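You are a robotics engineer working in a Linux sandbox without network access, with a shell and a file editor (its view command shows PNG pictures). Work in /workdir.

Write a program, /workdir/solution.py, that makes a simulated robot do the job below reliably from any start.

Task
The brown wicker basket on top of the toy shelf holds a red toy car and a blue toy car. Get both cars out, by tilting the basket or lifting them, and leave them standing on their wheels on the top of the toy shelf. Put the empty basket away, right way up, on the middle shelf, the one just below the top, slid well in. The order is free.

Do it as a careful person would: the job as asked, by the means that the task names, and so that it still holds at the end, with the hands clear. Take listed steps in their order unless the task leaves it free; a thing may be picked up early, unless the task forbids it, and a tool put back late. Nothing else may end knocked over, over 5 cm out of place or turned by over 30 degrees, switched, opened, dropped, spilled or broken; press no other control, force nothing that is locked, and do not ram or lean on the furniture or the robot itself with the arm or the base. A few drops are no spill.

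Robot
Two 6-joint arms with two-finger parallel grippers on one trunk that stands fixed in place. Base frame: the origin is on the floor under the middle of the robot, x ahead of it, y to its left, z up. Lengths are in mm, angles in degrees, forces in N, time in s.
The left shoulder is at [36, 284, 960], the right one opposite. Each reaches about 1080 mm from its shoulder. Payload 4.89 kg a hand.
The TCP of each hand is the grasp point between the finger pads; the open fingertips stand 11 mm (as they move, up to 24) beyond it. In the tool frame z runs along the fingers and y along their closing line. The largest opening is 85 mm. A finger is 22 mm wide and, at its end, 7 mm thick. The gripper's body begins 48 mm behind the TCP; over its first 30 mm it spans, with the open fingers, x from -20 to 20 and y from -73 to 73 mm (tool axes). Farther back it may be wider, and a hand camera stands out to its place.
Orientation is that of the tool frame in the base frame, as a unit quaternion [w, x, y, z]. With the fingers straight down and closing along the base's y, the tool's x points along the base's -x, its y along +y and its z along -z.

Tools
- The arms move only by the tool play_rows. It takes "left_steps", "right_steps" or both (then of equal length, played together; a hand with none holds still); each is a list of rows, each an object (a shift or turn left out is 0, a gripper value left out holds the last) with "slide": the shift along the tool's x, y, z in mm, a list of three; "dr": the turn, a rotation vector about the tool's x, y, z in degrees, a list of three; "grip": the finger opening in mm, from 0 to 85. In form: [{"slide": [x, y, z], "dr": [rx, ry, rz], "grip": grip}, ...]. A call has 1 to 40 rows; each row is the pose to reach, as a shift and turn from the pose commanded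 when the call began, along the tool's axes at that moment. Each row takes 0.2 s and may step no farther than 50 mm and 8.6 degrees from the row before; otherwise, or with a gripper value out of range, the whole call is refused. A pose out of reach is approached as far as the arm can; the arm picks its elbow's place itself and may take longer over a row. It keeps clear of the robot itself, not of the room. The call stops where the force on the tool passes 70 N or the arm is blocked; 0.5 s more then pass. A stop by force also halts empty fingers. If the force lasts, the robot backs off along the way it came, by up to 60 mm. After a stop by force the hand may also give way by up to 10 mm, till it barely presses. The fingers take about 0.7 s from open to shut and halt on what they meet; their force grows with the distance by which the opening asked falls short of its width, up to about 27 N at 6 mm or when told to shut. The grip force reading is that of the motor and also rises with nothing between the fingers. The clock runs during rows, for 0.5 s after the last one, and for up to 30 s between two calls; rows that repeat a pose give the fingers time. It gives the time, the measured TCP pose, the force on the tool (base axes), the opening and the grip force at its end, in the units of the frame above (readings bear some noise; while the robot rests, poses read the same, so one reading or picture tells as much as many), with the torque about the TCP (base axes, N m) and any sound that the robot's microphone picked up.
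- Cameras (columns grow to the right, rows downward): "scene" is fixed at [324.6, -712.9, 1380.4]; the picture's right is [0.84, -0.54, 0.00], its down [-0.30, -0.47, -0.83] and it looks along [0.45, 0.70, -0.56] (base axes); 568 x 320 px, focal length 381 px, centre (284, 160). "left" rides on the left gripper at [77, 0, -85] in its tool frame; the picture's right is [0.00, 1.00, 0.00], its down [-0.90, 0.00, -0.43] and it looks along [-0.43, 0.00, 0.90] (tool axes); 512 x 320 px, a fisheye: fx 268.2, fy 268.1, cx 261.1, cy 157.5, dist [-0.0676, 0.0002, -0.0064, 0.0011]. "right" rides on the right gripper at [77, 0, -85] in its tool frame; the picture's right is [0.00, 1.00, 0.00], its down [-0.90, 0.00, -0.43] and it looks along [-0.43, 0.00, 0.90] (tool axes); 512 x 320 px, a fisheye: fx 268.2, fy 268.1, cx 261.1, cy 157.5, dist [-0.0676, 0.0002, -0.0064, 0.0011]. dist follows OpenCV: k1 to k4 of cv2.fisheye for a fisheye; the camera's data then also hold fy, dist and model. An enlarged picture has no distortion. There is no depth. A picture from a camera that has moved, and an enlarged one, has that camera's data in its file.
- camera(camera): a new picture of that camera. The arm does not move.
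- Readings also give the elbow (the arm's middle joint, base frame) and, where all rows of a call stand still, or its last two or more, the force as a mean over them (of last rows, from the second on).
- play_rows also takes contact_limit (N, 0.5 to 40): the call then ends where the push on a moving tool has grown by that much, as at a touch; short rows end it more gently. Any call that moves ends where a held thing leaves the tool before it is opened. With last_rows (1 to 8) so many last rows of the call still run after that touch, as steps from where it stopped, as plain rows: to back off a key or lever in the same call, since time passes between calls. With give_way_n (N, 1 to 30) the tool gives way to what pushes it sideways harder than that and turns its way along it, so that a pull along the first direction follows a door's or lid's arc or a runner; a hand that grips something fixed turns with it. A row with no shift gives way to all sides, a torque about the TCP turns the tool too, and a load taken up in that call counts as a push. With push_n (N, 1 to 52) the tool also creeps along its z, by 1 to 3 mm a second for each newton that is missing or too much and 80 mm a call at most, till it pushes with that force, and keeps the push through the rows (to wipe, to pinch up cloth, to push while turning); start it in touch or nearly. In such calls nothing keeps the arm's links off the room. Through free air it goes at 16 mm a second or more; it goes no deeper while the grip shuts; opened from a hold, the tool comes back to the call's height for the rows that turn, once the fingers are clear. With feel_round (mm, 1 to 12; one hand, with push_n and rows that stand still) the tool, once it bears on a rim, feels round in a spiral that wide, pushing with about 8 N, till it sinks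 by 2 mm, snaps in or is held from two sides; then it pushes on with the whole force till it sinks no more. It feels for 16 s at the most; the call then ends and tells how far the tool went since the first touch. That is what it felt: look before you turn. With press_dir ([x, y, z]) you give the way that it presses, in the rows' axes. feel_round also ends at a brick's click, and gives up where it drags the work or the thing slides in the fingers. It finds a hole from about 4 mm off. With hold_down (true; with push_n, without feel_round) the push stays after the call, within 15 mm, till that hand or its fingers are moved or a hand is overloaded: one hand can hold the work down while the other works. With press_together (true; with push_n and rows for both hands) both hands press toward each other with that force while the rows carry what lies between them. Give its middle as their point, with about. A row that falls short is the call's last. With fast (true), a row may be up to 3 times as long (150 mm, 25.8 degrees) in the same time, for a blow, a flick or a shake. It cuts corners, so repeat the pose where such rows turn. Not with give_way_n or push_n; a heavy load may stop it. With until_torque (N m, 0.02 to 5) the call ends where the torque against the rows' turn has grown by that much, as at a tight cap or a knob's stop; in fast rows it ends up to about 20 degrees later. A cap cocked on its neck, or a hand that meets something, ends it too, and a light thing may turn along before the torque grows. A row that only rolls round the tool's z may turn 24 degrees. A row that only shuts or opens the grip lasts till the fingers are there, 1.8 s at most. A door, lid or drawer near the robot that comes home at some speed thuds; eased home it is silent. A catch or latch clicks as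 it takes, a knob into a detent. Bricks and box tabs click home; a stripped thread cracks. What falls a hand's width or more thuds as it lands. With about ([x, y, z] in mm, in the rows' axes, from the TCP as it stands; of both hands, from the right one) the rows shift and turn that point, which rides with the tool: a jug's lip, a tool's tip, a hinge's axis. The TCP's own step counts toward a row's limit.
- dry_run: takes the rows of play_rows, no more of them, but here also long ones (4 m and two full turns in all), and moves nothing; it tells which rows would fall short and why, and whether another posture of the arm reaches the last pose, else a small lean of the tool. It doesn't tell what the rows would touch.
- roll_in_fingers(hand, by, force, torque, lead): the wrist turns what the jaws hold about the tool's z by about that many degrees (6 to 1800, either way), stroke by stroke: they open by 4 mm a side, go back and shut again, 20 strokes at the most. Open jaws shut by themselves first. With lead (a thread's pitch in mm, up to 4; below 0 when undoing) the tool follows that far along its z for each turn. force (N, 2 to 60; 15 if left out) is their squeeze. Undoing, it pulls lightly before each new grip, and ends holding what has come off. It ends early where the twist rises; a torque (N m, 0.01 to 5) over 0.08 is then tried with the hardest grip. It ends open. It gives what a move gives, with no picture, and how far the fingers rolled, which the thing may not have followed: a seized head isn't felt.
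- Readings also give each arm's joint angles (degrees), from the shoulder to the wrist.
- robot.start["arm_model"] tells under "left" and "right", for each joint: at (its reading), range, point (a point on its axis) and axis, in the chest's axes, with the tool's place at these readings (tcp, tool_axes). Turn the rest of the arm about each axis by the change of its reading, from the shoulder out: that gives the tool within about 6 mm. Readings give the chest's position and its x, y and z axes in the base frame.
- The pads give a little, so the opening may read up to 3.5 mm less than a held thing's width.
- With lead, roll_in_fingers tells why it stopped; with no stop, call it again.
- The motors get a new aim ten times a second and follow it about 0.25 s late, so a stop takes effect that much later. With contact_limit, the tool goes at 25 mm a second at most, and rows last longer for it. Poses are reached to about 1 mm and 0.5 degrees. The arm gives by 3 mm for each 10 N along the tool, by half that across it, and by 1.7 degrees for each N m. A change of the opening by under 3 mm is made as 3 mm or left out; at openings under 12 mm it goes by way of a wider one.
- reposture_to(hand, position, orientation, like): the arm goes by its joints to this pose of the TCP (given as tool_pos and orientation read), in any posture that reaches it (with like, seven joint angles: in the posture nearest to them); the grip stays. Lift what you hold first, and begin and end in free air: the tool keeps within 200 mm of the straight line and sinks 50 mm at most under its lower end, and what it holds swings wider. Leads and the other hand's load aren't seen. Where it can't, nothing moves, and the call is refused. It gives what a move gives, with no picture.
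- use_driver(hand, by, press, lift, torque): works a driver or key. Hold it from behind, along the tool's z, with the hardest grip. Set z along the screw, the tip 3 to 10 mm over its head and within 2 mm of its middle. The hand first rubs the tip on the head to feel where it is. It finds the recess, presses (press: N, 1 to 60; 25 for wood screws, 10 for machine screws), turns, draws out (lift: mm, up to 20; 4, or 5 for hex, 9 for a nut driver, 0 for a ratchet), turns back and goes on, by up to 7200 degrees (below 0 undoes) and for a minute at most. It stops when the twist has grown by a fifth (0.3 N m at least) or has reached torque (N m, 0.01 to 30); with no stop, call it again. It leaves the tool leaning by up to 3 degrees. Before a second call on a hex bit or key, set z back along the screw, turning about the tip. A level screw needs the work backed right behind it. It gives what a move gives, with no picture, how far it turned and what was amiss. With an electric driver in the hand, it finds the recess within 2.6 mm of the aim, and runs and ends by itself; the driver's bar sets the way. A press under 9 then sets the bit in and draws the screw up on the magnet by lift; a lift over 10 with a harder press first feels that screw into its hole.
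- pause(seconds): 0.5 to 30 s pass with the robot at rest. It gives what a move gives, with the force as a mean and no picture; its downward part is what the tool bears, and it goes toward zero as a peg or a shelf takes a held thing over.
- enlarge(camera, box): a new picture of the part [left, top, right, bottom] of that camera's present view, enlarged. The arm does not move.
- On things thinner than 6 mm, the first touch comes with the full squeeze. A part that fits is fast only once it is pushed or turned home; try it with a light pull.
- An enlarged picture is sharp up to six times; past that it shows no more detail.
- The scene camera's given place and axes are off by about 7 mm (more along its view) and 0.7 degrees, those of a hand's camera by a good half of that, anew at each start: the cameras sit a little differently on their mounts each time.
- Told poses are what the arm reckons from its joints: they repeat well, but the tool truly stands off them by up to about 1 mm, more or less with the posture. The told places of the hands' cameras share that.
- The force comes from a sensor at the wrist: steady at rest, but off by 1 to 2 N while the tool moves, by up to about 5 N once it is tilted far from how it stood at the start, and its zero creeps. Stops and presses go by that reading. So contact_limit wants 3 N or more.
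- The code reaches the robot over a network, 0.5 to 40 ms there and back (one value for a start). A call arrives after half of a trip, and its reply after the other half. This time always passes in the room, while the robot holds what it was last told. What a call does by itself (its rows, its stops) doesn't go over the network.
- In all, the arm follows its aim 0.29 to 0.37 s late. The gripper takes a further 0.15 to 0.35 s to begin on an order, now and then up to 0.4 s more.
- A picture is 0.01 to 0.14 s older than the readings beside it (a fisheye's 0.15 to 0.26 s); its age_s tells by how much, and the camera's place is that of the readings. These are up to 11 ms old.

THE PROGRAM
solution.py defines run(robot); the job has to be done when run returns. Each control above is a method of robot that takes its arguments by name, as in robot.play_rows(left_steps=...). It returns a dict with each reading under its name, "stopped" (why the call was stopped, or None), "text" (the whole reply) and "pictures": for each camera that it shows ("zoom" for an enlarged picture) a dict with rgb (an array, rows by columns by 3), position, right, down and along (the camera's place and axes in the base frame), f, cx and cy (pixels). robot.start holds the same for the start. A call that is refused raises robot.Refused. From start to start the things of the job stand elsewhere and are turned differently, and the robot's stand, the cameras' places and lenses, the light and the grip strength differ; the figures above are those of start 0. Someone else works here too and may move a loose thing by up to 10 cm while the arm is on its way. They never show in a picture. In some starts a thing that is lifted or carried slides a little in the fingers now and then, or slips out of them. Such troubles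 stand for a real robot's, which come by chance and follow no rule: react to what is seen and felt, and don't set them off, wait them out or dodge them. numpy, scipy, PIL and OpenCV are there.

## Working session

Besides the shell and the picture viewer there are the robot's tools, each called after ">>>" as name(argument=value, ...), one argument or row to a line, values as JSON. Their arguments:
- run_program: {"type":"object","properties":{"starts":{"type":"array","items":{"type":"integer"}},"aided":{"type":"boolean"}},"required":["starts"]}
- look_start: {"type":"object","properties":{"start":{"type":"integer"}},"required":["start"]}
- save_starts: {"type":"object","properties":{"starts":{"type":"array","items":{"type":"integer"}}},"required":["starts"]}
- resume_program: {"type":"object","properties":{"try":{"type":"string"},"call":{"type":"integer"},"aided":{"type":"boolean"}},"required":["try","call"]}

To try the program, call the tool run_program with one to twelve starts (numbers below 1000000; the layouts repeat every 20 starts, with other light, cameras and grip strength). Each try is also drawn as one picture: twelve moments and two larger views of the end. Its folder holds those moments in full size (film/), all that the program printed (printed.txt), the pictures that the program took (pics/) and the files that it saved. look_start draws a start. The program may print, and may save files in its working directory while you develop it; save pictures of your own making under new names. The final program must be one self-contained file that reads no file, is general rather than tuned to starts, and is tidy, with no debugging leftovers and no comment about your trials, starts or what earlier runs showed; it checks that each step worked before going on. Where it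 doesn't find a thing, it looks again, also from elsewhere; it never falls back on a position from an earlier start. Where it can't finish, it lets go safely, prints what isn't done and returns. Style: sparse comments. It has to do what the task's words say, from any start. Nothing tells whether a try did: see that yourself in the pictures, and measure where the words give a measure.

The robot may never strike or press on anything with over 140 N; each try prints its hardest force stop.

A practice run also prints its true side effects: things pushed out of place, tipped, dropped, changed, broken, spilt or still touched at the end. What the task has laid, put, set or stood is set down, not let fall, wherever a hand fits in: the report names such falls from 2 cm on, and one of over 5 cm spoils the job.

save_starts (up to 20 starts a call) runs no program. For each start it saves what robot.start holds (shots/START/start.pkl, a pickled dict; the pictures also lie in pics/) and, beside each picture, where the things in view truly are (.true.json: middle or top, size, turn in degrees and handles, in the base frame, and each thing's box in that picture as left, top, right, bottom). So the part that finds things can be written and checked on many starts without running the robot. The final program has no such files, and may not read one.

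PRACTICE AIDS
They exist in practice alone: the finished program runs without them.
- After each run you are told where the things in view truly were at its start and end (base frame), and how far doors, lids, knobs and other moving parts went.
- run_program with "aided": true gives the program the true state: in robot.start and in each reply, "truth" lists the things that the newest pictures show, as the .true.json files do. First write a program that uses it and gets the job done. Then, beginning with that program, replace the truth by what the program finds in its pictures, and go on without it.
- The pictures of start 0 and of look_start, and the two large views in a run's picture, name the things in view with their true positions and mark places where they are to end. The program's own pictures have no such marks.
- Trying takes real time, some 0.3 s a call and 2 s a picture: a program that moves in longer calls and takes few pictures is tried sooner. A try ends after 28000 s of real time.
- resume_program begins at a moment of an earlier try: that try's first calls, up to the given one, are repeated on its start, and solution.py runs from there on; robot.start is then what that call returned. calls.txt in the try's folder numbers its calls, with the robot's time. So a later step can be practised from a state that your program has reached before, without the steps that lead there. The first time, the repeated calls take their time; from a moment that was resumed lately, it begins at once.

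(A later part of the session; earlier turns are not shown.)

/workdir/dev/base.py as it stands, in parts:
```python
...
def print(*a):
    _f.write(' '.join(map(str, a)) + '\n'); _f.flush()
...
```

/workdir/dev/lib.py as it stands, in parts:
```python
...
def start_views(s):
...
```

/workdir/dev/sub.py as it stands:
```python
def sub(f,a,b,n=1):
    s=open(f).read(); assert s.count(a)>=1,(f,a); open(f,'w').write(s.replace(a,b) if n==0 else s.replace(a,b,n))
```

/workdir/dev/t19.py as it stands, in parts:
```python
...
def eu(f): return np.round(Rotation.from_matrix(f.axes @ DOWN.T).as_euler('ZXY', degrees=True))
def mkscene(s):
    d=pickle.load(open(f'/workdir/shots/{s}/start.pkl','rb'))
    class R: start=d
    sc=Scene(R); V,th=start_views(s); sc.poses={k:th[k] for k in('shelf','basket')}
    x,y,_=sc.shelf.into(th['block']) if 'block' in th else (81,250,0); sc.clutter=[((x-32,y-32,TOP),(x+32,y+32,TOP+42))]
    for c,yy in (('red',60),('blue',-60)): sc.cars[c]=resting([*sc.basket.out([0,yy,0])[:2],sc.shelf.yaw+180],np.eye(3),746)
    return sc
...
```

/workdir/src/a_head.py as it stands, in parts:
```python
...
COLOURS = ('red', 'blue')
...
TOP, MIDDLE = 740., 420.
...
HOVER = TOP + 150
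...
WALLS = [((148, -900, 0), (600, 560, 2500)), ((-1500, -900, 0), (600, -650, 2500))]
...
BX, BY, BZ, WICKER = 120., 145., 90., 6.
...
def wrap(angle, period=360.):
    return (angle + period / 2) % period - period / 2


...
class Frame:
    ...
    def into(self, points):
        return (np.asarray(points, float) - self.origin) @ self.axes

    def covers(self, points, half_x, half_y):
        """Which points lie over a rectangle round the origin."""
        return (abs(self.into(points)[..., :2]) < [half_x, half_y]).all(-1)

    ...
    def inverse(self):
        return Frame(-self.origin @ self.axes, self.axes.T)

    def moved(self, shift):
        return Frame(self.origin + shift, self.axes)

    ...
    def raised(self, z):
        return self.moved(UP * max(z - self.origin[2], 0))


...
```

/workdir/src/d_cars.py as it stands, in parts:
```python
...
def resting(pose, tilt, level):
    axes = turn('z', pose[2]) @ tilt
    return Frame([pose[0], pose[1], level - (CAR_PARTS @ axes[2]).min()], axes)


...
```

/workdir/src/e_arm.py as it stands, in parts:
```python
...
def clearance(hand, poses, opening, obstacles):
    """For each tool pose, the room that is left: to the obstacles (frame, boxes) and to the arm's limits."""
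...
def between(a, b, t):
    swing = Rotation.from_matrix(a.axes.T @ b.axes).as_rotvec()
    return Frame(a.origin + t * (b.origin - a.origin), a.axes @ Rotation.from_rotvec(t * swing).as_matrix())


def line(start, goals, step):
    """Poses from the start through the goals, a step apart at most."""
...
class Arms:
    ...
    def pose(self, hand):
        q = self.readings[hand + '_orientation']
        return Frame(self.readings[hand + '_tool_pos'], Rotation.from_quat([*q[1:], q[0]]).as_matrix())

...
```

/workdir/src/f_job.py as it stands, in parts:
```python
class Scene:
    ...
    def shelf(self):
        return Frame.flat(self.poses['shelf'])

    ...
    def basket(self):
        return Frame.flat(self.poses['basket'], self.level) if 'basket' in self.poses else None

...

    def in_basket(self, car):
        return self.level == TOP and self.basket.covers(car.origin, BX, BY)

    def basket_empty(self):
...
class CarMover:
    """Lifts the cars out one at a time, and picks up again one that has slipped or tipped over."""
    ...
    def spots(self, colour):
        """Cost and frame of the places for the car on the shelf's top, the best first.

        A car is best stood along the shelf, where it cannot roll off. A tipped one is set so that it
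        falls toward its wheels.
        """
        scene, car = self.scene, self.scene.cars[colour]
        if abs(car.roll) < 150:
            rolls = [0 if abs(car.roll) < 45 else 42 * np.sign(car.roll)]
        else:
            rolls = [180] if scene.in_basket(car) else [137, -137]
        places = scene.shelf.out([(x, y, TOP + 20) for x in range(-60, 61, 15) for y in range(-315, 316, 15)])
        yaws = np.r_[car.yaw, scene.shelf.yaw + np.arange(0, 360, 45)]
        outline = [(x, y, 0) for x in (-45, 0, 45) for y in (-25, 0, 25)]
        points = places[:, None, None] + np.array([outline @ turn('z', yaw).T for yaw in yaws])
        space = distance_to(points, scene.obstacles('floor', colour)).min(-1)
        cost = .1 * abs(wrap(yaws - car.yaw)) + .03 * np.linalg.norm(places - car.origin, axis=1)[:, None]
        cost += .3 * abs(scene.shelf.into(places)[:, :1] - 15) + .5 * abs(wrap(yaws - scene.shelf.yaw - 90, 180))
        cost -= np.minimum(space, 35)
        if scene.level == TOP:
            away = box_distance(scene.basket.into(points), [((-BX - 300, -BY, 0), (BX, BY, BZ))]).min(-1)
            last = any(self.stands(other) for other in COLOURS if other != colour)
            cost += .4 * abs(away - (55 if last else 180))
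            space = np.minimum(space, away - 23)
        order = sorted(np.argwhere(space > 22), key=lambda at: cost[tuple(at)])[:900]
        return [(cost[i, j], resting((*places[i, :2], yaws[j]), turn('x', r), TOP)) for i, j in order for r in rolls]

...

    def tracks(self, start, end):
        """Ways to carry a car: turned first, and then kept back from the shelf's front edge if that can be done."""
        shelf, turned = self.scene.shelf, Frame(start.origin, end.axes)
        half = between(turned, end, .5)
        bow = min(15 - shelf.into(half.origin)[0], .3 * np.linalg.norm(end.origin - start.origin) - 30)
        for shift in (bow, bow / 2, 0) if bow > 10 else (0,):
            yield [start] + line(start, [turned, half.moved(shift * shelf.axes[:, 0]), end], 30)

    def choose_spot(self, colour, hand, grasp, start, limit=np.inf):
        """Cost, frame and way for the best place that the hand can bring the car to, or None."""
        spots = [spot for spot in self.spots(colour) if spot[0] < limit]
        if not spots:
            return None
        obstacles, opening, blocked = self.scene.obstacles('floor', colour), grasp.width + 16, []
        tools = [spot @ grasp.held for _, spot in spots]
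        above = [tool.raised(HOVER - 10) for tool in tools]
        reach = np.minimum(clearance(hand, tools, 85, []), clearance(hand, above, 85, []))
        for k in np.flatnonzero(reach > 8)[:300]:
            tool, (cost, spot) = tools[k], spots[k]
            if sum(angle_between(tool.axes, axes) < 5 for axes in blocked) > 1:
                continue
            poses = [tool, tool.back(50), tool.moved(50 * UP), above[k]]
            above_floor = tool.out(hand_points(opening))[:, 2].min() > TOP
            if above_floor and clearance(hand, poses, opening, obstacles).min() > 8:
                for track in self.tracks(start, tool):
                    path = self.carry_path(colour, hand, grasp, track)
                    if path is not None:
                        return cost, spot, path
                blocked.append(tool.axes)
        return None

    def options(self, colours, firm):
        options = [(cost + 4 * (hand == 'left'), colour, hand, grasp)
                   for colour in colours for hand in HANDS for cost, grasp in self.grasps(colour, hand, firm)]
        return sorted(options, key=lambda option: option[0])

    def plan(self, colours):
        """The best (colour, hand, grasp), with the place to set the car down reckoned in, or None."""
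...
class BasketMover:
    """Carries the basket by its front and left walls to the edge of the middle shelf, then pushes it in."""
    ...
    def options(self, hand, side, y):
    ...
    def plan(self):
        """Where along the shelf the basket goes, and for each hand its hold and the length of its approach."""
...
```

```bash
cd /workdir; for f in t22 t25 t27; do echo "== $f"; cat dev/$f.py; done; cat dev/sub.py; ls shots | head -50 | tr '\n' ' '
```

```text
== t22
# car accuracy on saved views
exec(open('dev/lib.py').read())
import sys, multiprocessing
if len(sys.argv)>2: exec(sys.argv[2])
def job(f):
    d=pickle.load(open(f,'rb')); out=[]
    if 'basket' not in d['poses'] or not d['truth'] or d['tag'] in('put','push'): return out
    v,_=load_view(f,d['mounts']); B=Frame.flat(d['poses']['basket'],TOP) if d['level']==TOP else None; S=Frame.flat(d['poses']['shelf'])
    T=[t for t in d['truth'] if t['name'].endswith('car') and t['centre'][2]>700]
    F={c:find_car(v,c,S,B) for c in COLOURS}
    for c in COLOURS:
        if F[c] is not None and d['tag']=='take':
            t=min(T,key=lambda t:np.linalg.norm(F[c].origin-t['centre']))
            if t['tilt']<10 and abs(wrap(F[c].yaw-t['yaw']+90))>90: F[c]=find_car(v,c,S,B,resting(np.r_[t['centre'][:2],t['yaw']-90]+[2,-2,2],np.eye(3),TOP))
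    for t in T:
        p=np.array(t['centre'])
        if abs(S.axes[:,1]@(p-v.camera().origin))>160 or (d['tag']=='take' and np.linalg.norm(p-v.tool.origin)>100): continue
        c=min(COLOURS,key=lambda c:1e9 if F[c] is None else np.linalg.norm(F[c].origin-p)); g=F[c]
        if g is None or np.linalg.norm(g.origin-p)>60: out.append((f,d['tag'],99,99,t['tilt'],-1)); continue
        out.append((f,d['tag'],np.linalg.norm((g.origin-p)[:2]),abs(wrap(g.yaw-t['yaw']+90,180 if t['tilt']>45 else 360)),t['tilt'],np.degrees(np.arccos(g.axes[2,2]))))
    return out
with multiprocessing.Pool() as P: R=sum(P.map(job,sorted(sum((glob.glob(g+'/v*.pkl') for g in sys.argv[1].split()),[]))),[])
for tag in sorted({r[1] for r in R}):
    E=np.array([r[2:4] for r in R if r[1]==tag and r[2]<99]); print(tag,len(E),'pos',np.percentile(E[:,0],[50,90,99,100]),'yaw',np.percentile(E[:,1],[50,90,99,100]))
bad=[r for r in R if r[2]>7 or r[3]>8 or abs(r[4]-r[5])>20]; print(len(bad),'bad')
last=None
for r in bad:
    k=(r[0].split('/')[1],r[2]==99)
    if k!=last or r[2]<99: print(r[0][5:-4],r[1],*np.round(r[2:]))
    last=k
== t25
exec(open('dev/lib.py').read())
import sys
src=open('src/d_cars.py').read().replace("    sure = (sure * area","    global DBG; DBG=(sure.copy(),part)\n    sure = (sure * area").replace("    return resting(pose, rest[0], level) if","    global SC; SC=(score,resting(pose,rest[0],level),[(round(f[0],2),round(f[1][2]),[id(r) for r in RESTS].index(id(f[2]))) for f in fits])\n    return resting(pose, rest[0], level) if")
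exec(src)
ims=[]
for a in sys.argv[1:]:
    r,n,c=a.split(':'); f=f'runs/{r}/v{int(n):03d}.pkl'; d=pickle.load(open(f,'rb'))
    v,_=load_view(f,d['mounts']); B=Frame.flat(d['poses']['basket'],TOP) if d['level']==TOP else None; S=Frame.flat(d['poses']['shelf'])
    DBG=None; g=find_car(v,{'r':'red','b':'blue'}[c],S,B)
    if DBG is None: print(a,'no blob'); continue
    s,part=DBG; print(a,SC[2])
    tiles=[(255*(v.data['rgb'][part]/255.)**.7).astype(np.uint8)]+[np.repeat(((s[...,k]+1)*127).astype(np.uint8)[...,None],3,2) for k in range(3)]
    k=190/max(s.shape[:2]); px=(v.project(SC[1].out(CAR_PARTS))-[part[1].start,part[0].start]+.5)*k-.5
    row=[]
    for t in tiles:
        t=cv2.resize(t,None,fx=k,fy=k); T=np.zeros((192,192,3),np.uint8); T[:t.shape[0],:t.shape[1]]=t
        for q in px: cv2.polylines(T,[cv2.convexHull(np.round(q*16).astype(np.int32))],True,(0,255,0),1,cv2.LINE_AA,4)
        row.append(T)
    ims.append(np.hstack(row))
save(ims,2)
== t27
# offline: random car poses, how often plan / slide exist
exec(open('dev/t19.py').read().split("PATHS=[]")[0])
import sys, multiprocessing
def job(seed):
    rng=np.random.default_rng(seed); s=int(rng.integers(20)); sc=mkscene(s); cm=CarMover(sc); del sc.cars['blue']
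    roll=rng.choice([0,0,115,-115,180])
    for _ in range(1000):
        inside=seed%2
        p=sc.basket.out([rng.uniform(-100,100),rng.uniform(-125,125),0]) if inside else sc.shelf.out([rng.uniform(-125,125),rng.uniform(-100,340),0])
        car=resting([*p[:2],rng.uniform(0,360)],turn('x',roll),TOP+6*inside)
        if sc.in_basket(car)==inside and distance_to(car.out(CAR_PARTS),sc.obstacles('floor','red')).min()>0: break
    sc.cars['red']=car; start=(sc.basket if inside else sc.shelf).into(car.origin)[:2],round(wrap(car.yaw-sc.shelf.yaw)); ev=''; t=time.time()
    class A:
        aim={}
        def play(s,paths,**k):
            for h,p in paths.items(): sc.cars['red']=sc.cars['red'].moved(p[-1].origin-s.aim[h].origin)
        def go(s,g,*a,push_n=None,**k):
            for h,p in g.items():
                if push_n: sc.cars['red']=sc.cars['red'].moved(p.origin-s.aim[h].origin)
                s.aim[h]=p
    cm.arms=A(); cm.take=lambda c,h,g:(A.aim.__setitem__(h,g.tool),True)[1]; cm.let_go=lambda *a:0; sc.park=sc.travel=lambda *a:0
    for k in range(4):
        if cm.plan(['red']): ev+='P'; break
        if cm.slide('red'): ev+='S'
        elif cm.drag('red'): ev+='D'
        else: ev+='X'; break
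    return ev,s,inside,roll,start,round(time.time()-t,1)
with multiprocessing.Pool() as P: R=P.map(job,range(int(sys.argv[1])))
print(collections.Counter((r[2],r[0]) for r in R), max(r[-1] for r in R))
for r in R:
    if r[0][-1]!='P' or 'D' in r[0]: print(*r)
def sub(f,a,b,n=1):
    s=open(f).read(); assert s.count(a)>=1,(f,a); open(f,'w').write(s.replace(a,b) if n==0 else s.replace(a,b,n))
0 1 10 11 12 13 14 15 16 17 18 19 2 20 21 22 23 24 25 26 27 28 29 3 30 31 32 33 34 35 36 37 38 39 4 5 6 7 8 9 
```

```bash
cd /workdir; cat dev/t19.py; cat dev/lib.py; nproc
```

```text
exec(open('dev/lib.py').read())
def eu(f): return np.round(Rotation.from_matrix(f.axes @ DOWN.T).as_euler('ZXY', degrees=True))
def mkscene(s):
    d=pickle.load(open(f'/workdir/shots/{s}/start.pkl','rb'))
    class R: start=d
    sc=Scene(R); V,th=start_views(s); sc.poses={k:th[k] for k in('shelf','basket')}
    x,y,_=sc.shelf.into(th['block']) if 'block' in th else (81,250,0); sc.clutter=[((x-32,y-32,TOP),(x+32,y+32,TOP+42))]
    for c,yy in (('red',60),('blue',-60)): sc.cars[c]=resting([*sc.basket.out([0,yy,0])[:2],sc.shelf.yaw+180],np.eye(3),746)
    return sc
PATHS=[]
if __name__=='__main__':
  for s in (0,1,2,3,4,7,11,14,16):
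    t=time.time(); sc=mkscene(s); cm=CarMover(sc); out=[s,sc.poses['shelf'],sc.shelf.into(sc.basket.origin)[:2]]
    left=list(COLOURS)
    while left:
        c,h,g=cm.plan(left); _,sp,path=cm.choose_spot(c,h,g,g.tool); PATHS.append([(*np.round(sc.shelf.into(p.origin)).astype(int).tolist(),int(eu(sc.shelf.inverse()@p)[0])) for p in path]); sc.cars[c]=sp; cm.stood.add(c); left.remove(c)
        out+=[c[0],h[0],g.opening,eu(sc.shelf.inverse()@g.tool),sc.shelf.into(sp.origin)[:2],round(sp.yaw-sc.shelf.yaw)]
    bm=BasketMover(sc); y,H=bm.plan(); out+=['|',y,*[(h[0],v[0].origin,eu(v[0])) for h,v in H.items()]]
    sc.level=MIDDLE; sc.poses['basket']=np.r_[sc.shelf.out([-95,y,0])[:2],sc.shelf.yaw]; r,P=bm.push_poses('right'); out+=['push %.0f'%r,eu(sc.shelf.inverse()@P[0])[2]]
    print(*[str(o).replace('array','').replace('. ',' ').replace('.,',',').replace('  ',' ') for o in out],round(time.time()-t,1))
  for p in PATHS[:2]+PATHS[6:8]: print(*p)
import glob,pickle,json,time
for f in sorted(glob.glob('/workdir/src/[a-y]_*.py')): exec(compile(open(f).read(),f,'exec'))
def toolframe(d,h):
    q=d[h+'_orientation']; return Frame(d[h+'_tool_pos'],Rotation.from_quat([*q[1:],q[0]]).as_matrix())
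def start_views(s):
    d=pickle.load(open(f'/workdir/shots/{s}/start.pkl','rb')); m={c:np.zeros(6) for c in ('left','right','scene')}
    V=[View(c,d['pictures'][c],m,{},toolframe(d,c) if c!='scene' else None,d.get(c+'_opening',85)) for c in m]
    th={}
    for c in m:
        for t in json.load(open(f'/workdir/shots/{s}/pics/000_{c}.true.json'))['things']:
            if 'shelf' in t['name']: th['shelf']=np.array([*t['top'][:2],t['yaw']+90])
            if 'basket' in t['name']: th['basket']=np.array([*t['centre'][:2],t['yaw']])
            if 'block' in t['name']: th['block']=t['centre']
            if 'car' in t['name']: th.setdefault('cars',{})[tuple(t['centre'])]=t['yaw']
    return V,th
def show(v,poses,k=2,z=TOP,gamma=.7):
    im=(255*(v.data['rgb']/255.)**gamma).astype(np.uint8); im[v.valid==0]=im[v.valid==0]*.75+[30,0,0]
    im=cv2.resize(im,None,fx=k,fy=k,interpolation=cv2.INTER_CUBIC)
    fr={n:Frame.flat(p,z if n=='basket' else 0) for n,p in poses.items()}
    bl=[(fr[n],b) for n,b in (('shelf',SHELF),('basket',BASKET)) if n in fr]
    L=[(fr[n],shelf_edges() if n=='shelf' else basket_edges(fr[n].into(v.camera().origin)),bl if n=='shelf' else bl[:1],v.valid,v.light if n=='shelf' else v.cool) for n in fr]
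    if v.tool is not None: L.append((v.tool,finger_edges(),[],v.inside,v.light))
    for f,e,b,val,img in L:
        P,T,N,W,O=match_edges(v,img,f,e,b,3,val)
        for p,w,o in zip(v.project(f.out(P)),W,O):
            cv2.circle(im,tuple(np.round(((p+.5)*k-.5)*16).astype(int).tolist()),16,(0,255,0) if w>.3 and abs(o)<1.8 else (255,0,255),-1,cv2.LINE_AA,4)
    return im
def save(ims,cols,f='/workdir/dev/v.png'):
    H=max(i.shape[0] for i in ims);W=max(i.shape[1] for i in ims)
    M=np.zeros((H*((len(ims)+cols-1)//cols),W*cols,3),np.uint8)
    for k,i in enumerate(ims): M[H*(k//cols):H*(k//cols)+i.shape[0],W*(k%cols):W*(k%cols)+i.shape[1]]=i
    cv2.imwrite(f,M[...,::-1])
np.set_printoptions(precision=1,suppress=True,linewidth=200)
def load_view(f,mounts):
    d=pickle.load(open(f,'rb')); c=d['cam']
    class R: start=d['readings']
    A=Arms(R); A.mounts=mounts; A.whites=d.get('whites') or _WH.get('runs/'+f.split('/')[-2],{})
    return A.view(c,d['pic']),d
_WH=pickle.load(open('/workdir/dev/white.pkl','rb'))
def load_start(f,mounts):
    d=pickle.load(open(f,'rb'))
    class R: start=d
    A=Arms(R); A.mounts=mounts
    return [A.view(c,d['pictures'][c]) for c in mounts],d
def truth_poses(T):
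    th={}
    for t in T:
        if 'shelf' in t['name']: th['shelf']=np.array([*t['top'][:2],t['yaw']+90])
        if 'basket' in t['name']: th['basket']=np.array([*t['centre'][:2],t['yaw']])
    return th
def new_mounts(): return {c:np.zeros(6) for c in ('left','right','scene')}
def car_crop(v,c,col,size=230,extra=()):
    px=v.project(c.out(CAR_PARTS)); lo=px.reshape(-1,2).min(0); hi=px.reshape(-1,2).max(0); mid=(lo+hi)/2; h=(hi-lo).max()*.65; k=size/(2*h)
    M=np.array([[k,0,size/2-k*mid[0]],[0,k,size/2-k*mid[1]]])
    ims=[]
    for j,im in enumerate([(255*(v.data['rgb']/255.)**.7).astype(np.uint8)]+[np.repeat(((np.clip(x,-1,1)+1)*127).astype(np.uint8)[...,None],3,2) for x in (paint(v,col),*extra)]):
        im=cv2.warpAffine(im,M,(size,size),flags=cv2.INTER_CUBIC)
        for q in px: cv2.polylines(im,[cv2.convexHull(np.round((q@M[:,:2].T+M[:,2])*16).astype(np.int32))],True,(0,255,0),1,cv2.LINE_AA,4)
        ims.append(im)
    return np.hstack(ims)
2
```

```bash
cd /workdir; cat > dev/t40.py <<'E'
# offline: how near the front edge are the cars carried high?
exec(open('dev/t19.py').read().split("PATHS=[]")[0])
import sys, multiprocessing
def job(s):
    sc=mkscene(s); cm=CarMover(sc); V,th=start_views(s); t0=time.time()
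    for c,(p,yaw) in zip(COLOURS,sorted(th['cars'].items(),key=lambda t:-sc.shelf.into(t[0])[1])): sc.cars[c]=resting([*p[:2],yaw-90],np.eye(3),746)
    out=f"{s:2d} yaw {sc.shelf.yaw:3.0f} B {sc.shelf.into(sc.basket.origin)[:2].round()} K {np.mean(sc.clutter[0],0)[:2].round()}"
    left=list(COLOURS); P=[]
    while left:
        c,h,g=cm.plan(left); _,sp,path=cm.choose_spot(c,h,g,g.tool)
        cars=[p@g.held.inverse() for p in path]; L=np.array([sc.shelf.into(q.origin) for q in cars])
        ex=np.array([q.origin[2]>TOP+65 and not sc.basket.covers(q.origin,BX-50,BY-50) for q in cars])
        out+=f" | {c[0]}{h[0]} {eu(sc.shelf.inverse()@g.tool)[[0,2]]} -> {sc.shelf.into(sp.origin)[:2].round()} {wrap(sp.yaw-sc.shelf.yaw):.0f} x{L[ex,0].min():.0f} n{ex.sum()}/{len(ex)}"
        sc.cars[c]=sp; cm.stood.add(c); left.remove(c); P.append(L.round().astype(int).tolist())
    bm=BasketMover(sc); y,H=bm.plan(); out+=f" | {y} {len(H)}h {time.time()-t0:.1f}s"
    return re.sub(r'\.(?=[ \]])','',re.sub(' +',' ',out)).replace('[ ','['),P
import re
with multiprocessing.Pool() as P: R=P.map(job,range(20))
for k,(o,p) in enumerate(R):
    print(o)
    if str(k) in sys.argv[1:]:
        for q in p: print('    ',*q)
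E
python3 dev/t40.py 1
```

```text
 0 yaw 45 B [-57 -90] K [28 328] | rr [0 0] -> [-60 270] 90 x-37 n8/32 | br [0 0] -> [0 150] 90 x-24 n7/32 | -110 2h 2.0s
 1 yaw 45 B [-40 -90] K [44 328] | rr [0 0] -> [-60 285] 90 x-23 n7/32 | br [0 0] -> [15 150] 90 x15 n7/32 | -110 2h 2.3s
     [-41, -30, 792] [-41, -30, 792] [-41, -30, 792] [-41, -30, 792] [-41, -30, 792] [-41, -30, 792] [-41, -30, 792] [-41, -30, 792] [-41, -30, 792] [-41, -30, 792] [-41, -30, 792] [-41, -30, 792] [-41, -30, 792] [-41, -30, 792] [-41, -30, 821] [-41, -30, 851] [-41, -30, 880] [-32, -3, 880] [-23, 23, 880] [-13, 49, 880] [-4, 75, 880] [5, 101, 880] [14, 128, 880] [14, 128, 851] [14, 128, 821] [14, 128, 792] [2, 154, 792] [-11, 180, 792] [-23, 206, 792] [-35, 233, 792] [-48, 259, 792] [-60, 285, 792]
     [-41, -150, 792] [-41, -150, 792] [-41, -150, 792] [-41, -150, 792] [-41, -150, 792] [-41, -150, 792] [-41, -150, 792] [-41, -150, 792] [-41, -150, 792] [-41, -150, 792] [-41, -150, 792] [-41, -150, 792] [-41, -150, 792] [-41, -150, 792] [-32, -125, 792] [-22, -100, 792] [-13, -75, 792] [-4, -50, 792] [-4, -50, 814] [-4, -50, 835] [6, -25, 835] [6, -25, 858] [6, -25, 880] [15, 0, 880] [15, 30, 880] [15, 60, 880] [15, 90, 880] [15, 120, 880] [15, 150, 880] [15, 150, 851] [15, 150, 821] [15, 150, 792]
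 2 yaw 0 B [-34 -90] K [81 250] | rr [0 12] -> [-45 270] 90 x-15 n7/32 | br [0 0] -> [0 150] 90 x2 n7/33 | -110 2h 2.2s
 3 yaw 0 B [-5 -126] K [81 292] | rr [0 0] -> [-30 240] 90 x2 n7/32 | br [0 0] -> [15 120] 90 x7 n7/32 | -110 2h 2.5s
 4 yaw 0 B [-5 -234] K [81 183] | rr [0 0] -> [-30 135] 90 x2 n7/32 | br [0 0] -> [15 15] 90 x7 n7/32 | -110 2h 2.7s
 5 yaw 0 B [-5 -166] K [81 252] | rr [0 0] -> [-15 195] 90 x2 n7/32 | br [0 0] -> [15 75] 90 x7 n7/32 | -110 2h 2.5s
 6 yaw 0 B [-5 -226] K [81 192] | rr [0 0] -> [-15 135] 90 x2 n7/32 | br [0 0] -> [15 15] 90 x7 n7/32 | -110 2h 2.1s
 7 yaw 0 B [-5 -179] K [81 239] | rr [0 0] -> [-15 180] 90 x2 n8/32 | br [0 0] -> [15 60] 90 x7 n7/30 | -110 2h 2.5s
 8 yaw 0 B [-5 -169] K [81 249] | rr [0 0] -> [-15 195] 90 x2 n7/32 | br [0 0] -> [15 75] 90 x7 n7/32 | -110 2h 2.4s
 9 yaw 0 B [-5 -155] K [81 263] | rr [0 0] -> [-30 210] 90 x2 n7/32 | br [0 0] -> [15 90] 90 x7 n7/32 | -110 2h 2.5s
10 yaw 0 B [-5 -208] K [81 210] | rr [0 0] -> [-15 150] 90 x2 n8/32 | br [0 0] -> [15 30] 90 x7 n7/30 | -110 2h 2.5s
11 yaw 45 B [-45 -90] K [41 328] | rr [0 0] -> [-60 285] 90 x-26 n7/32 | br [0 0] -> [0 150] -90 x-18 n6/31 | -110 2h 3.9s
12 yaw 0 B [-5 -166] K [81 252] | rr [0 0] -> [-30 195] 90 x2 n7/32 | br [0 0] -> [15 75] 90 x7 n7/32 | -110 2h 2.5s
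13 yaw 0 B [-5 -209] K [81 208] | rr [0 0] -> [-15 150] 90 x2 n8/32 | br [0 0] -> [15 30] 90 x7 n7/30 | -110 2h 2.5s
14 yaw 0 B [-5 -138] K [81 280] | rr [0 0] -> [-15 225] 90 x2 n7/32 | br [0 0] -> [15 105] 90 x7 n7/32 | -110 2h 2.3s
15 yaw 0 B [-5 -211] K [81 207] | rr [0 0] -> [-15 150] 90 x2 n7/32 | br [0 0] -> [15 30] 90 x7 n7/32 | -110 2h 2.5s
16 yaw 45 B [-54 -90] K [33 328] | rr [0 0] -> [-60 270] 90 x-35 n8/32 | br [0 0] -> [0 150] 90 x-22 n7/32 | -110 2h 2.2s
17 yaw 0 B [-5 -215] K [81 203] | rr [0 0] -> [-30 150] 90 x2 n7/32 | br [0 0] -> [15 30] 90 x7 n7/32 | -110 2h 2.5s
18 yaw 45 B [-54 -90] K [33 328] | rr [0 0] -> [-60 270] 90 x-35 n8/32 | br [0 0] -> [0 150] 90 x-22 n7/32 | -110 2h 2.1s
19 yaw 0 B [-5 -215] K [81 203] | rr [0 0] -> [-30 150] 90 x2 n7/32 | br [0 0] -> [15 30] 90 x7 n7/32 | -110 2h 2.5s
```

```bash
cd /workdir; for r in runs/028_* runs/030_* runs/031_*; do echo -n "${r:5}:$(wc -l < $r/calls.txt) "; done; echo; python3 - <<'E'
import sys; sys.path.insert(0,'dev')
from sub import sub
f='src/f_job.py'
sub(f,'''        """Ways to carry a car: turned first, and then kept back from the shelf's front edge if that can be done."""
        shelf, turned = self.scene.shelf, Frame(start.origin, end.axes)
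        half = between(turned, end, .5)
        bow = min(15 - shelf.into(half.origin)[0], .3 * np.linalg.norm(end.origin - start.origin) - 30)
        for shift in (bow, bow / 2, 0) if bow > 10 else (0,):
            yield [start] + line(start, [turned, half.moved(shift * shelf.axes[:, 0]), end], 30)
''','''        """Ways to carry a car: turned first, and over the basket's rim as far from the shelf's edge as can be."""
        scene, turned = self.scene, Frame(start.origin, end.axes)
        way = line(turned, [end], 10)
        if any(map(scene.in_basket, way)):
            rim = [pose for pose in way if scene.in_basket(pose, 72) and not scene.in_basket(pose, -60)]
            for depth in (15, -5, -25):
                shifts = [(pose, depth - scene.shelf.into(pose.origin)[0]) for pose in rim[:1] + rim[-1:]]
                bends = [pose.moved(shift * scene.shelf.axes[:, 0]) for pose, shift in shifts if shift > 0]
                yield [start] + line(start, [turned, *bends, end], 30)
        yield [start] + line(start, [turned, end], 30)
''')
sub(f,'''    def in_basket(self, car):
        return self.level == TOP and self.basket.covers(car.origin, BX, BY)
''','''    def in_basket(self, car, margin=0):
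        return self.level == TOP and self.basket.covers(car.origin, BX + margin, BY + margin)
''')
sub(f,"cost += .4 * abs(away - (55 if last else 180))","cost += .4 * abs(away - 55) if last else .7 * abs(away - 175)")
E
python3 dev/t40.py 0 1
```

```text
028_start72:74 030_start173:74 030_start174:81 030_start175:74 030_start176:74 030_start177:74 030_start178:74 030_start179:74 030_start180:74 030_start181:74 030_start182:74 030_start183:74 030_start184:88 031_start285:90 031_start286:94 031_start287:74 031_start288:81 031_start289:81 031_start290:74 031_start291:115 031_start292:88 031_start296:88 031_start298:88 031_start300:81 031_start301:106 
 0 yaw 45 B [-57 -90] K [28 328] | rr [0 0] -> [-60 270] 90 x-31 n7/32 | br [0 0] -> [0 150] 90 x-21 n7/31 | -110 2h 2.1s
     [-57, -30, 792] [-57, -30, 792] [-57, -30, 792] [-57, -30, 792] [-57, -30, 792] [-57, -30, 792] [-57, -30, 792] [-57, -30, 792] [-57, -30, 792] [-57, -30, 792] [-57, -30, 792] [-57, -30, 792] [-57, -30, 792] [-57, -30, 792] [-57, -30, 821] [-57, -30, 851] [-57, -30, 880] [-41, -15, 880] [-25, 0, 880] [-25, 30, 880] [-25, 60, 880] [-25, 90, 880] [-25, 120, 880] [-31, 145, 880] [-31, 145, 851] [-31, 145, 821] [-31, 145, 792] [-37, 170, 792] [-42, 195, 792] [-48, 220, 792] [-54, 245, 792] [-60, 270, 792]
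     [-57, -149, 796] [-57, -149, 796] [-57, -148, 796] [-57, -148, 796] [-57, -148, 795] [-57, -148, 795] [-57, -148, 795] [-57, -148, 795] [-57, -148, 794] [-57, -148, 794] [-57, -147, 793] [-57, -147, 793] [-57, -147, 792] [-57, -147, 792] [-50, -118, 792] [-44, -90, 792] [-38, -61, 792] [-31, -32, 792] [-31, -32, 821] [-31, -32, 851] [-31, -32, 880] [-25, -3, 880] [-21, 22, 880] [-17, 48, 880] [-12, 73, 880] [-8, 99, 880] [-4, 124, 880] [-4, 124, 851] [-4, 124, 821] [-4, 124, 792] [0, 150, 792]
 1 yaw 45 B [-40 -90] K [44 328] | rr [0 0] -> [-45 270] 90 x5 n7/33 | br [0 0] -> [15 150] 90 x15 n7/33 | -110 2h 2.3s
     [-41, -30, 792] [-41, -30, 792] [-41, -30, 792] [-41, -30, 792] [-41, -30, 792] [-41, -30, 792] [-41, -30, 792] [-41, -30, 792] [-41, -30, 792] [-41, -30, 792] [-41, -30, 792] [-41, -30, 792] [-41, -30, 792] [-41, -30, 792] [-22, -20, 792] [-22, -20, 821] [-22, -20, 851] [-22, -20, 880] [-4, -10, 880] [15, 0, 880] [15, 30, 880] [15, 60, 880] [15, 90, 880] [15, 120, 880] [5, 145, 880] [5, 145, 851] [5, 145, 821] [5, 145, 792] [-5, 170, 792] [-15, 195, 792] [-25, 220, 792] [-35, 245, 792] [-45, 270, 792]
     [-41, -150, 792] [-41, -150, 792] [-41, -150, 792] [-41, -150, 792] [-41, -150, 792] [-41, -150, 792] [-41, -150, 792] [-41, -150, 792] [-41, -150, 792] [-41, -150, 792] [-41, -150, 792] [-41, -150, 792] [-41, -150, 792] [-41, -150, 792] [-32, -126, 792] [-22, -102, 792] [-13, -77, 792] [-4, -53, 792] [-4, -53, 814] [-4, -53, 835] [6, -29, 835] [6, -29, 858] [6, -29, 880] [15, -5, 880] [15, 20, 880] [15, 46, 880] [15, 71, 880] [15, 96, 880] [15, 121, 880] [15, 121, 851] [15, 121, 821] [15, 121, 792] [15, 150, 792]
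 2 yaw 0 B [-34 -90] K [81 250] | rr [0 12] -> [-45 270] 90 x15 n6/32 | br [0 0] -> [0 150] 90 x15 n7/34 | -110 2h 2.3s
 3 yaw 0 B [-5 -126] K [81 292] | rr [0 0] -> [-30 240] 90 x8 n7/32 | br [0 0] -> [15 120] 90 x15 n7/31 | -110 2h 2.6s
 4 yaw 0 B [-5 -234] K [81 183] | rr [0 0] -> [-15 120] 90 x15 n7/32 | br [0 0] -> [60 15] 90 x30 n7/31 | -110 2h 2.6s
 5 yaw 0 B [-5 -166] K [81 252] | rr [0 0] -> [-15 195] 90 x15 n7/32 | br [0 0] -> [15 75] 90 x15 n7/31 | -110 2h 2.5s
 6 yaw 0 B [-5 -226] K [81 192] | rr [0 0] -> [-15 135] 90 x15 n7/32 | br [0 0] -> [15 15] 90 x15 n7/31 | -110 2h 2.2s
 7 yaw 0 B [-5 -179] K [81 239] | rr [0 0] -> [-15 180] 90 x10 n7/32 | br [0 0] -> [15 60] 90 x15 n7/31 | -110 2h 2.4s
 8 yaw 0 B [-5 -169] K [81 249] | rr [0 0] -> [-15 195] 90 x15 n7/33 | br [0 0] -> [15 75] 90 x15 n7/31 | -110 2h 2.5s
 9 yaw 0 B [-5 -155] K [81 263] | rr [0 0] -> [-30 210] 90 x8 n7/32 | br [0 0] -> [15 90] 90 x15 n7/31 | -110 2h 2.5s
10 yaw 0 B [-5 -208] K [81 210] | rr [0 0] -> [-15 150] 90 x10 n7/32 | br [0 0] -> [15 30] 90 x15 n7/31 | -110 2h 2.4s
11 yaw 45 B [-45 -90] K [41 328] | rr [0 0] -> [-60 270] 90 x-25 n7/32 | br [0 -12] -> [15 150] 90 x-2 n7/32 | -110 2h 4.3s
12 yaw 0 B [-5 -166] K [81 252] | rr [0 0] -> [-30 195] 90 x15 n7/33 | br [0 0] -> [15 75] 90 x15 n7/31 | -110 2h 2.6s
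13 yaw 0 B [-5 -209] K [81 208] | rr [0 0] -> [-15 150] 90 x10 n7/32 | br [0 0] -> [15 30] 90 x15 n7/31 | -110 2h 2.5s
14 yaw 0 B [-5 -138] K [81 280] | rr [0 0] -> [-15 225] 90 x15 n7/32 | br [0 0] -> [15 105] 90 x15 n7/31 | -110 2h 2.2s
15 yaw 0 B [-5 -211] K [81 207] | rr [0 0] -> [-15 150] 90 x15 n7/32 | br [0 0] -> [15 30] 90 x15 n7/31 | -110 2h 2.5s
16 yaw 45 B [-54 -90] K [33 328] | rr [0 0] -> [-60 270] 90 x-31 n7/32 | br [0 0] -> [0 150] 90 x-21 n7/31 | -110 2h 2.1s
17 yaw 0 B [-5 -215] K [81 203] | rr [0 0] -> [-30 150] 90 x8 n7/32 | br [0 0] -> [15 30] 90 x15 n7/31 | -110 2h 2.6s
18 yaw 45 B [-54 -90] K [33 328] | rr [0 0] -> [-60 270] 90 x-31 n7/32 | br [0 0] -> [0 150] 90 x-21 n7/31 | -110 2h 2.3s
19 yaw 0 B [-5 -215] K [81 203] | rr [0 0] -> [-30 150] 90 x8 n7/32 | br [0 0] -> [15 30] 90 x15 n7/31 | -110 2h 2.6s
```

```bash
cd /workdir; python3 - <<'E'
import sys; sys.path.insert(0,'dev')
from sub import sub
f='src/f_job.py'
s=open(f).read(); a=s.index('    def tracks('); b=s.index('    def choose_spot(')
s=s[:a]+'''    def set_back(self, hand, pose):
        """The pose, moved from the shelf's front edge toward its middle as far as the hand reaches."""
        shelf = self.scene.shelf
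        shift = max(15 - shelf.into(pose.origin)[0], 0) * shelf.axes[:, 0]
        poses = [pose.moved(part * shift) for part in np.linspace(1, 0, 13)]
        room = clearance(hand, [pose.raised(HOVER) for pose in poses], 0, [(shelf, WALLS)])
        return poses[np.argmax(room > 7)]

    def tracks(self, hand, start, end):
        """Ways to carry a car: turned first, and over the basket's rim well back from the edge if that can be done."""
        scene, turned = self.scene, Frame(start.origin, end.axes)
        way = line(turned, [end], 10)
        if any(map(scene.in_basket, way)):
            rim = [pose for pose in way if scene.in_basket(pose, 72) and not scene.in_basket(pose, -60)]
            bends = [self.set_back(hand, pose) for pose in rim[:1] + rim[-1:]]
            yield [start] + line(start, [turned, *bends, end], 30)
        yield [start] + line(start, [turned, end], 30)

'''+s[b:]
s=s.replace('self.tracks(start, tool)','self.tracks(hand, start, tool)')
open(f,'w').write(s)
E
python3 dev/t40.py 0 11 | grep -v "yaw 0"
```

```text
 0 yaw 45 B [-57 -90] K [28 328] | rr [0 0] -> [-60 270] 90 x-11 n8/33 | br [0 0] -> [0 150] 90 x-10 n7/31 | -110 2h 2.2s
     [-57, -30, 792] [-57, -30, 792] [-57, -30, 792] [-57, -30, 792] [-57, -30, 792] [-57, -30, 792] [-57, -30, 792] [-57, -30, 792] [-57, -30, 792] [-57, -30, 792] [-57, -30, 792] [-57, -30, 792] [-57, -30, 792] [-57, -30, 792] [-57, -30, 821] [-57, -30, 851] [-57, -30, 880] [-36, -15, 880] [-15, 0, 880] [-11, 24, 880] [-8, 48, 880] [-4, 72, 880] [-1, 96, 880] [3, 120, 880] [-8, 145, 880] [-8, 145, 851] [-8, 145, 821] [-8, 145, 792] [-18, 170, 792] [-29, 195, 792] [-39, 220, 792] [-50, 245, 792] [-60, 270, 792]
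     [-57, -149, 796] [-57, -149, 796] [-57, -148, 796] [-57, -148, 796] [-57, -148, 795] [-57, -148, 795] [-57, -148, 795] [-57, -148, 795] [-57, -148, 794] [-57, -148, 794] [-57, -147, 793] [-57, -147, 793] [-57, -147, 792] [-57, -147, 792] [-48, -118, 792] [-40, -90, 792] [-31, -61, 792] [-23, -32, 792] [-23, -32, 821] [-23, -32, 851] [-23, -32, 880] [-14, -3, 880] [-10, 22, 880] [-5, 47, 880] [-1, 71, 880] [4, 96, 880] [8, 121, 880] [8, 121, 851] [8, 121, 821] [8, 121, 792] [0, 150, 792]
 1 yaw 45 B [-40 -90] K [44 328] | rr [0 0] -> [-45 270] 90 x5 n7/33 | br [0 0] -> [15 150] 90 x15 n7/33 | -110 2h 2.4s
11 yaw 45 B [-45 -90] K [41 328] | rr [0 0] -> [-60 270] 90 x-12 n7/33 | br [0 -12] -> [15 150] 90 x2 n7/32 | -110 2h 3.6s
     [-45, -30, 792] [-45, -30, 792] [-45, -30, 792] [-45, -30, 792] [-45, -30, 792] [-45, -30, 792] [-45, -30, 792] [-45, -30, 792] [-45, -30, 792] [-45, -30, 792] [-45, -30, 792] [-45, -30, 792] [-45, -30, 792] [-45, -30, 792] [-45, -30, 821] [-45, -30, 851] [-45, -30, 880] [-31, -15, 880] [-16, -1, 880] [-12, 24, 880] [-8, 50, 880] [-4, 75, 880] [0, 100, 880] [4, 125, 880] [4, 125, 851] [4, 125, 821] [4, 125, 792] [-7, 149, 792] [-18, 173, 792] [-28, 197, 792] [-39, 222, 792] [-49, 246, 792] [-60, 270, 792]
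     [-45, -150, 792] [-45, -150, 792] [-45, -151, 792] [-45, -151, 792] [-46, -151, 792] [-46, -152, 792] [-46, -152, 792] [-46, -152, 792] [-47, -153, 792] [-47, -153, 792] [-47, -153, 792] [-48, -153, 792] [-48, -153, 792] [-49, -153, 792] [-41, -129, 792] [-33, -104, 792] [-25, -80, 792] [-17, -55, 792] [-9, -31, 792] [-9, -31, 821] [-9, -31, 851] [-9, -31, 880] [-1, -7, 880] [2, 19, 880] [5, 44, 880] [8, 70, 880] [10, 95, 880] [13, 121, 880] [13, 121, 851] [13, 121, 821] [13, 121, 792] [15, 150, 792]
16 yaw 45 B [-54 -90] K [33 328] | rr [0 0] -> [-60 270] 90 x-11 n8/33 | br [0 0] -> [0 150] 90 x-9 n7/31 | -110 2h 2.2s
18 yaw 45 B [-54 -90] K [33 328] | rr [0 0] -> [-60 270] 90 x-11 n8/33 | br [0 0] -> [0 150] 90 x-9 n7/31 | -110 2h 2.2s
```

```bash
cd /workdir; cat > dev/t41.py <<'E'
# offline: exposure under jitter
exec(open('dev/t19.py').read().split("PATHS=[]")[0])
import sys, multiprocessing, re
if len(sys.argv)>2: exec(open(sys.argv[2]).read())
def job(seed):
    rng=np.random.default_rng(seed); s=[0,1,11,2,1,3,4,14][seed%8]
    sc=mkscene(s); cm=CarMover(sc); V,th=start_views(s); t0=time.time()
    for c,(p,yaw) in zip(COLOURS,sorted(th['cars'].items(),key=lambda t:-sc.shelf.into(t[0])[1])): sc.cars[c]=resting(np.r_[p[:2],yaw-90]+rng.normal(0,1.5,3),np.eye(3),746)
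    sc.poses['basket']=sc.poses['basket']+rng.normal(0,[2.5,2.5,.5]); sc.clutter=[tuple(np.array(sc.clutter[0])+np.r_[rng.normal(0,9,2),0])]
    out=f"{s:2d} K {np.mean(sc.clutter[0],0)[:2].round()}"; left=list(COLOURS); X=[]
    while left:
        c,h,g=cm.plan(left); _,sp,path=cm.choose_spot(c,h,g,g.tool)
        cars=[p@g.held.inverse() for p in path]; L=np.array([sc.shelf.into(q.origin) for q in cars])
        ex=np.array([q.origin[2]>TOP+90 and not sc.basket.covers(q.origin,BX-30,BY-30) for q in cars])
        out+=f" | {c[0]}{h[0]} {eu(sc.shelf.inverse()@g.tool)[[0,2]]} -> {sc.shelf.into(sp.origin)[:2].round()} {wrap(sp.yaw-sc.shelf.yaw):.0f} x{L[ex,0].min():.0f} n{ex.sum()}/{len(ex)}"
        sc.cars[c]=sp; cm.stood.add(c); left.remove(c); X.append((L[ex,0].min(),ex.sum(),abs(wrap(sp.yaw-sc.shelf.yaw-90,180))))
    y,H=BasketMover(sc).plan(); out+=f" | {y} {len(H)}h {time.time()-t0:.1f}s"
    return re.sub(r'\.(?=[ \]])','',re.sub(' +',' ',out)).replace('[ ','['),X,len(H)
with multiprocessing.Pool() as P: R=P.map(job,range(int(sys.argv[1])))
X=np.array([x for _,x,_ in R]); print('x',np.percentile(X[...,0],[0,5,25,50]),'n',np.percentile(X[...,1],[50,95,100]),'skew',(X[...,2]>1).mean(),'1h',sum(r[2]==1 for r in R))
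for o,x,n in R:
    if min(q[0] for q in x)<-20 or max(q[1] for q in x)>8 or n==1 or max(q[2] for q in x)>1: print(o)
E
python3 dev/t41.py 160 | head -50; echo OLD; python3 dev/t41.py 160 dev/src_bak3/f_job.py | head -1
```

```text
OLDmultiprocessing.pool.RemoteTraceback: 
"""
Traceback (most recent call last):
  File "/workdir/dev/t41.py", line 12, in job
    c,h,g=cm.plan(left); _,sp,path=cm.choose_spot(c,h,g,g.tool)
    ^^^^^
TypeError: cannot unpack non-iterable NoneType object
"""

The above exception was the direct cause of the following exception:

Traceback (most recent call last):
  File "/workdir/dev/t41.py", line 19, in <module>
    with multiprocessing.Pool() as P: R=P.map(job,range(int(sys.argv[1])))
                                        ~~~~~^^^^^^^^^^^^^^^^^^^^^^^^^^^^^
TypeError: cannot unpack non-iterable NoneType object
multiprocessing.pool.RemoteTraceback: 
"""
Traceback (most recent call last):
  File "/workdir/dev/t41.py", line 12, in job
    c,h,g=cm.plan(left); _,sp,path=cm.choose_spot(c,h,g,g.tool)
    ^^^^^
TypeError: cannot unpack non-iterable NoneType object
"""

The above exception was the direct cause of the following exception:

Traceback (most recent call last):
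  File "/workdir/dev/t41.py", line 19, in <module>
    with multiprocessing.Pool() as P: R=P.map(job,range(int(sys.argv[1])))
                                        ~~~~~^^^^^^^^^^^^^^^^^^^^^^^^^^^^^
TypeError: cannot unpack non-iterable NoneType object
```

```bash
cd /workdir; python3 - <<'E'
import sys; sys.path.insert(0,'dev')
from sub import sub
sub('dev/t41.py',"        c,h,g=cm.plan(left); _,sp","""        pl=cm.plan(left)
        if pl is None: return out+f' NOPLAN {left} B {sc.shelf.into(sc.basket.origin)[:2].round()} spots {len(cm.spots(left[0]))} opts {len(cm.options(left,True))} seed {seed}',[(-99,0,0)]*2,0
        c,h,g=pl; _,sp""")
E
python3 dev/t41.py 160 | head -40; echo OLD; python3 dev/t41.py 160 dev/src_bak3/f_job.py | grep -E "^x|NOPLAN"
```

```text
x [-99.  -12.    4.4  15. ] n [ 5.  6. 13.] skew 0.01875 1h 0
 0 K [ 17. 322.] | rr [1. 0.] -> [  0. 210.] -90 x-8 n5/29 NOPLAN ['blue'] B [-53. -90.] spots 27 opts 10 seed 0
 0 K [22 329] | rr [2 -0] -> [-60 270] -90 x-60 n13/33 | br [-1 -12] -> [15 150] 90 x3 n6/32 | -110 2h 2.0s
 0 K [ 18. 326.] | rr [-2. -0.] -> [  0. 210.] 90 x-7 n5/29 NOPLAN ['blue'] B [-58. -93.] spots 27 opts 12 seed 24
 2 K [69 246] | rr [1 12] -> [-45 270] 90 x-15 n10/34 | br [-0 0] -> [-15 150] 90 x0 n6/32 | -110 2h 2.1s
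 0 K [19 323] | rr [-0 0] -> [0 210] 90 x-12 n6/29 | br [177 24] -> [-60 -315] -180 x-60 n7/19 | -110 2h 1.9s
 0 K [22 330] | rr [-1 0] -> [-60 270] 90 x-60 n12/33 | br [-2 0] -> [0 150] 90 x-8 n6/31 | -110 2h 2.0s
 1 K [27 327] | br [0 0] -> [-60 270] -90 x-60 n12/37 | rr [0 -0] -> [15 150] -90 x15 n5/28 | -110 2h 2.0s
 2 K [70 247] | rr [0 12] -> [-45 270] 90 x-15 n9/34 | br [-2 0] -> [-15 150] 90 x15 n5/32 | -110 2h 1.9s
 0 K [32 323] | rr [1 0] -> [-60 255] -90 x-11 n6/31 | br [-1 0] -> [-0 165] -135 x-7 n5/27 | -110 2h 1.8s
 0 K [31 320] | rr [-1 0] -> [-60 255] 90 x-8 n5/31 | br [4 -0] -> [0 150] -135 x-6 n6/25 | -110 2h 1.9s
 0 K [ 19. 315.] | rr [-2.  0.] -> [  0. 210.] 90 x-8 n5/29 NOPLAN ['blue'] B [-56. -92.] spots 27 opts 10 seed 88
 0 K [30 323] | rr [0 0] -> [-60 255] -90 x-5 n5/31 | br [-1 0] -> [-0 165] -135 x-6 n5/27 | -110 2h 2.1s
 0 K [32 331] | rr [2 0] -> [-60 270] -90 x-11 n6/31 | br [-0 0] -> [-0 165] -135 x-8 n6/26 | -110 2h 1.8s
 1 K [19 339] | rr [-2 0] -> [15 225] 90 x15 n5/31 | br [1 0] -> [-60 150] -90 x-60 n9/35 | -110 2h 2.1s
 0 K [34 321] | rr [-0 0] -> [-60 255] 90 x-6 n5/31 | br [0 0] -> [-0 165] -135 x-6 n5/27 | -110 2h 1.8s
 2 K [58 256] | br [1 12] -> [-45 270] 90 x-25 n10/38 | rr [0 0] -> [15 150] -90 x15 n5/27 | -110 2h 2.0s
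OLD
x [-99.  -99.  -16.1   1.1] n [ 6.  6. 10.] skew 0.025 1h 0
 0 K [ 17. 322.] | rr [1. 0.] -> [  0. 210.] -90 x-27 n6/29 NOPLAN ['blue'] B [-53. -90.] spots 27 opts 10 seed 0
 0 K [ 22. 329.] | br [ -1. -12.] -> [  0. 210.] 90 x-7 n6/34 NOPLAN ['red'] B [-57. -91.] spots 27 opts 16 seed 16
 0 K [ 18. 326.] | rr [-2. -0.] -> [  0. 210.] 90 x-26 n6/29 NOPLAN ['blue'] B [-58. -93.] spots 27 opts 12 seed 24
 0 K [ 22. 330.] | rr [-1.  0.] -> [  0. 210.] 90 x-28 n6/29 NOPLAN ['blue'] B [-56. -87.] spots 27 opts 12 seed 40
11 K [ 33. 336.] | rr [1. 0.] -> [ -0. 225.] -90 x-21 n5/29 NOPLAN ['blue'] B [-45. -91.] spots 27 opts 12 seed 42
 0 K [ 29. 333.] | rr [3. 0.] -> [ -0. 225.] -90 x-27 n5/29 NOPLAN ['blue'] B [-52. -87.] spots 27 opts 10 seed 56
 0 K [ 25. 330.] | rr [-2.  0.] -> [  0. 210.] 90 x-27 n6/28 NOPLAN ['blue'] B [-59. -88.] spots 27 opts 12 seed 64
 0 K [ 19. 315.] | rr [-2.  0.] -> [  0. 195.] 90 x-28 n6/28 NOPLAN ['blue'] B [-56. -92.] spots 27 opts 10 seed 88
 0 K [ 21. 334.] | rr [-1.  0.] -> [ -0. 225.] 90 x-26 n5/29 NOPLAN ['blue'] B [-57. -86.] spots 27 opts 14 seed 96
 0 K [ 24. 337.] | rr [-1.  0.] -> [ -0. 225.] 90 x-26 n5/29 NOPLAN ['blue'] B [-54. -94.] spots 27 opts 10 seed 104
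11 K [ 34. 324.] | rr [-1.  0.] -> [  0. 210.] 90 x-21 n6/28 NOPLAN ['blue'] B [-49. -89.] spots 27 opts 12 seed 146
```

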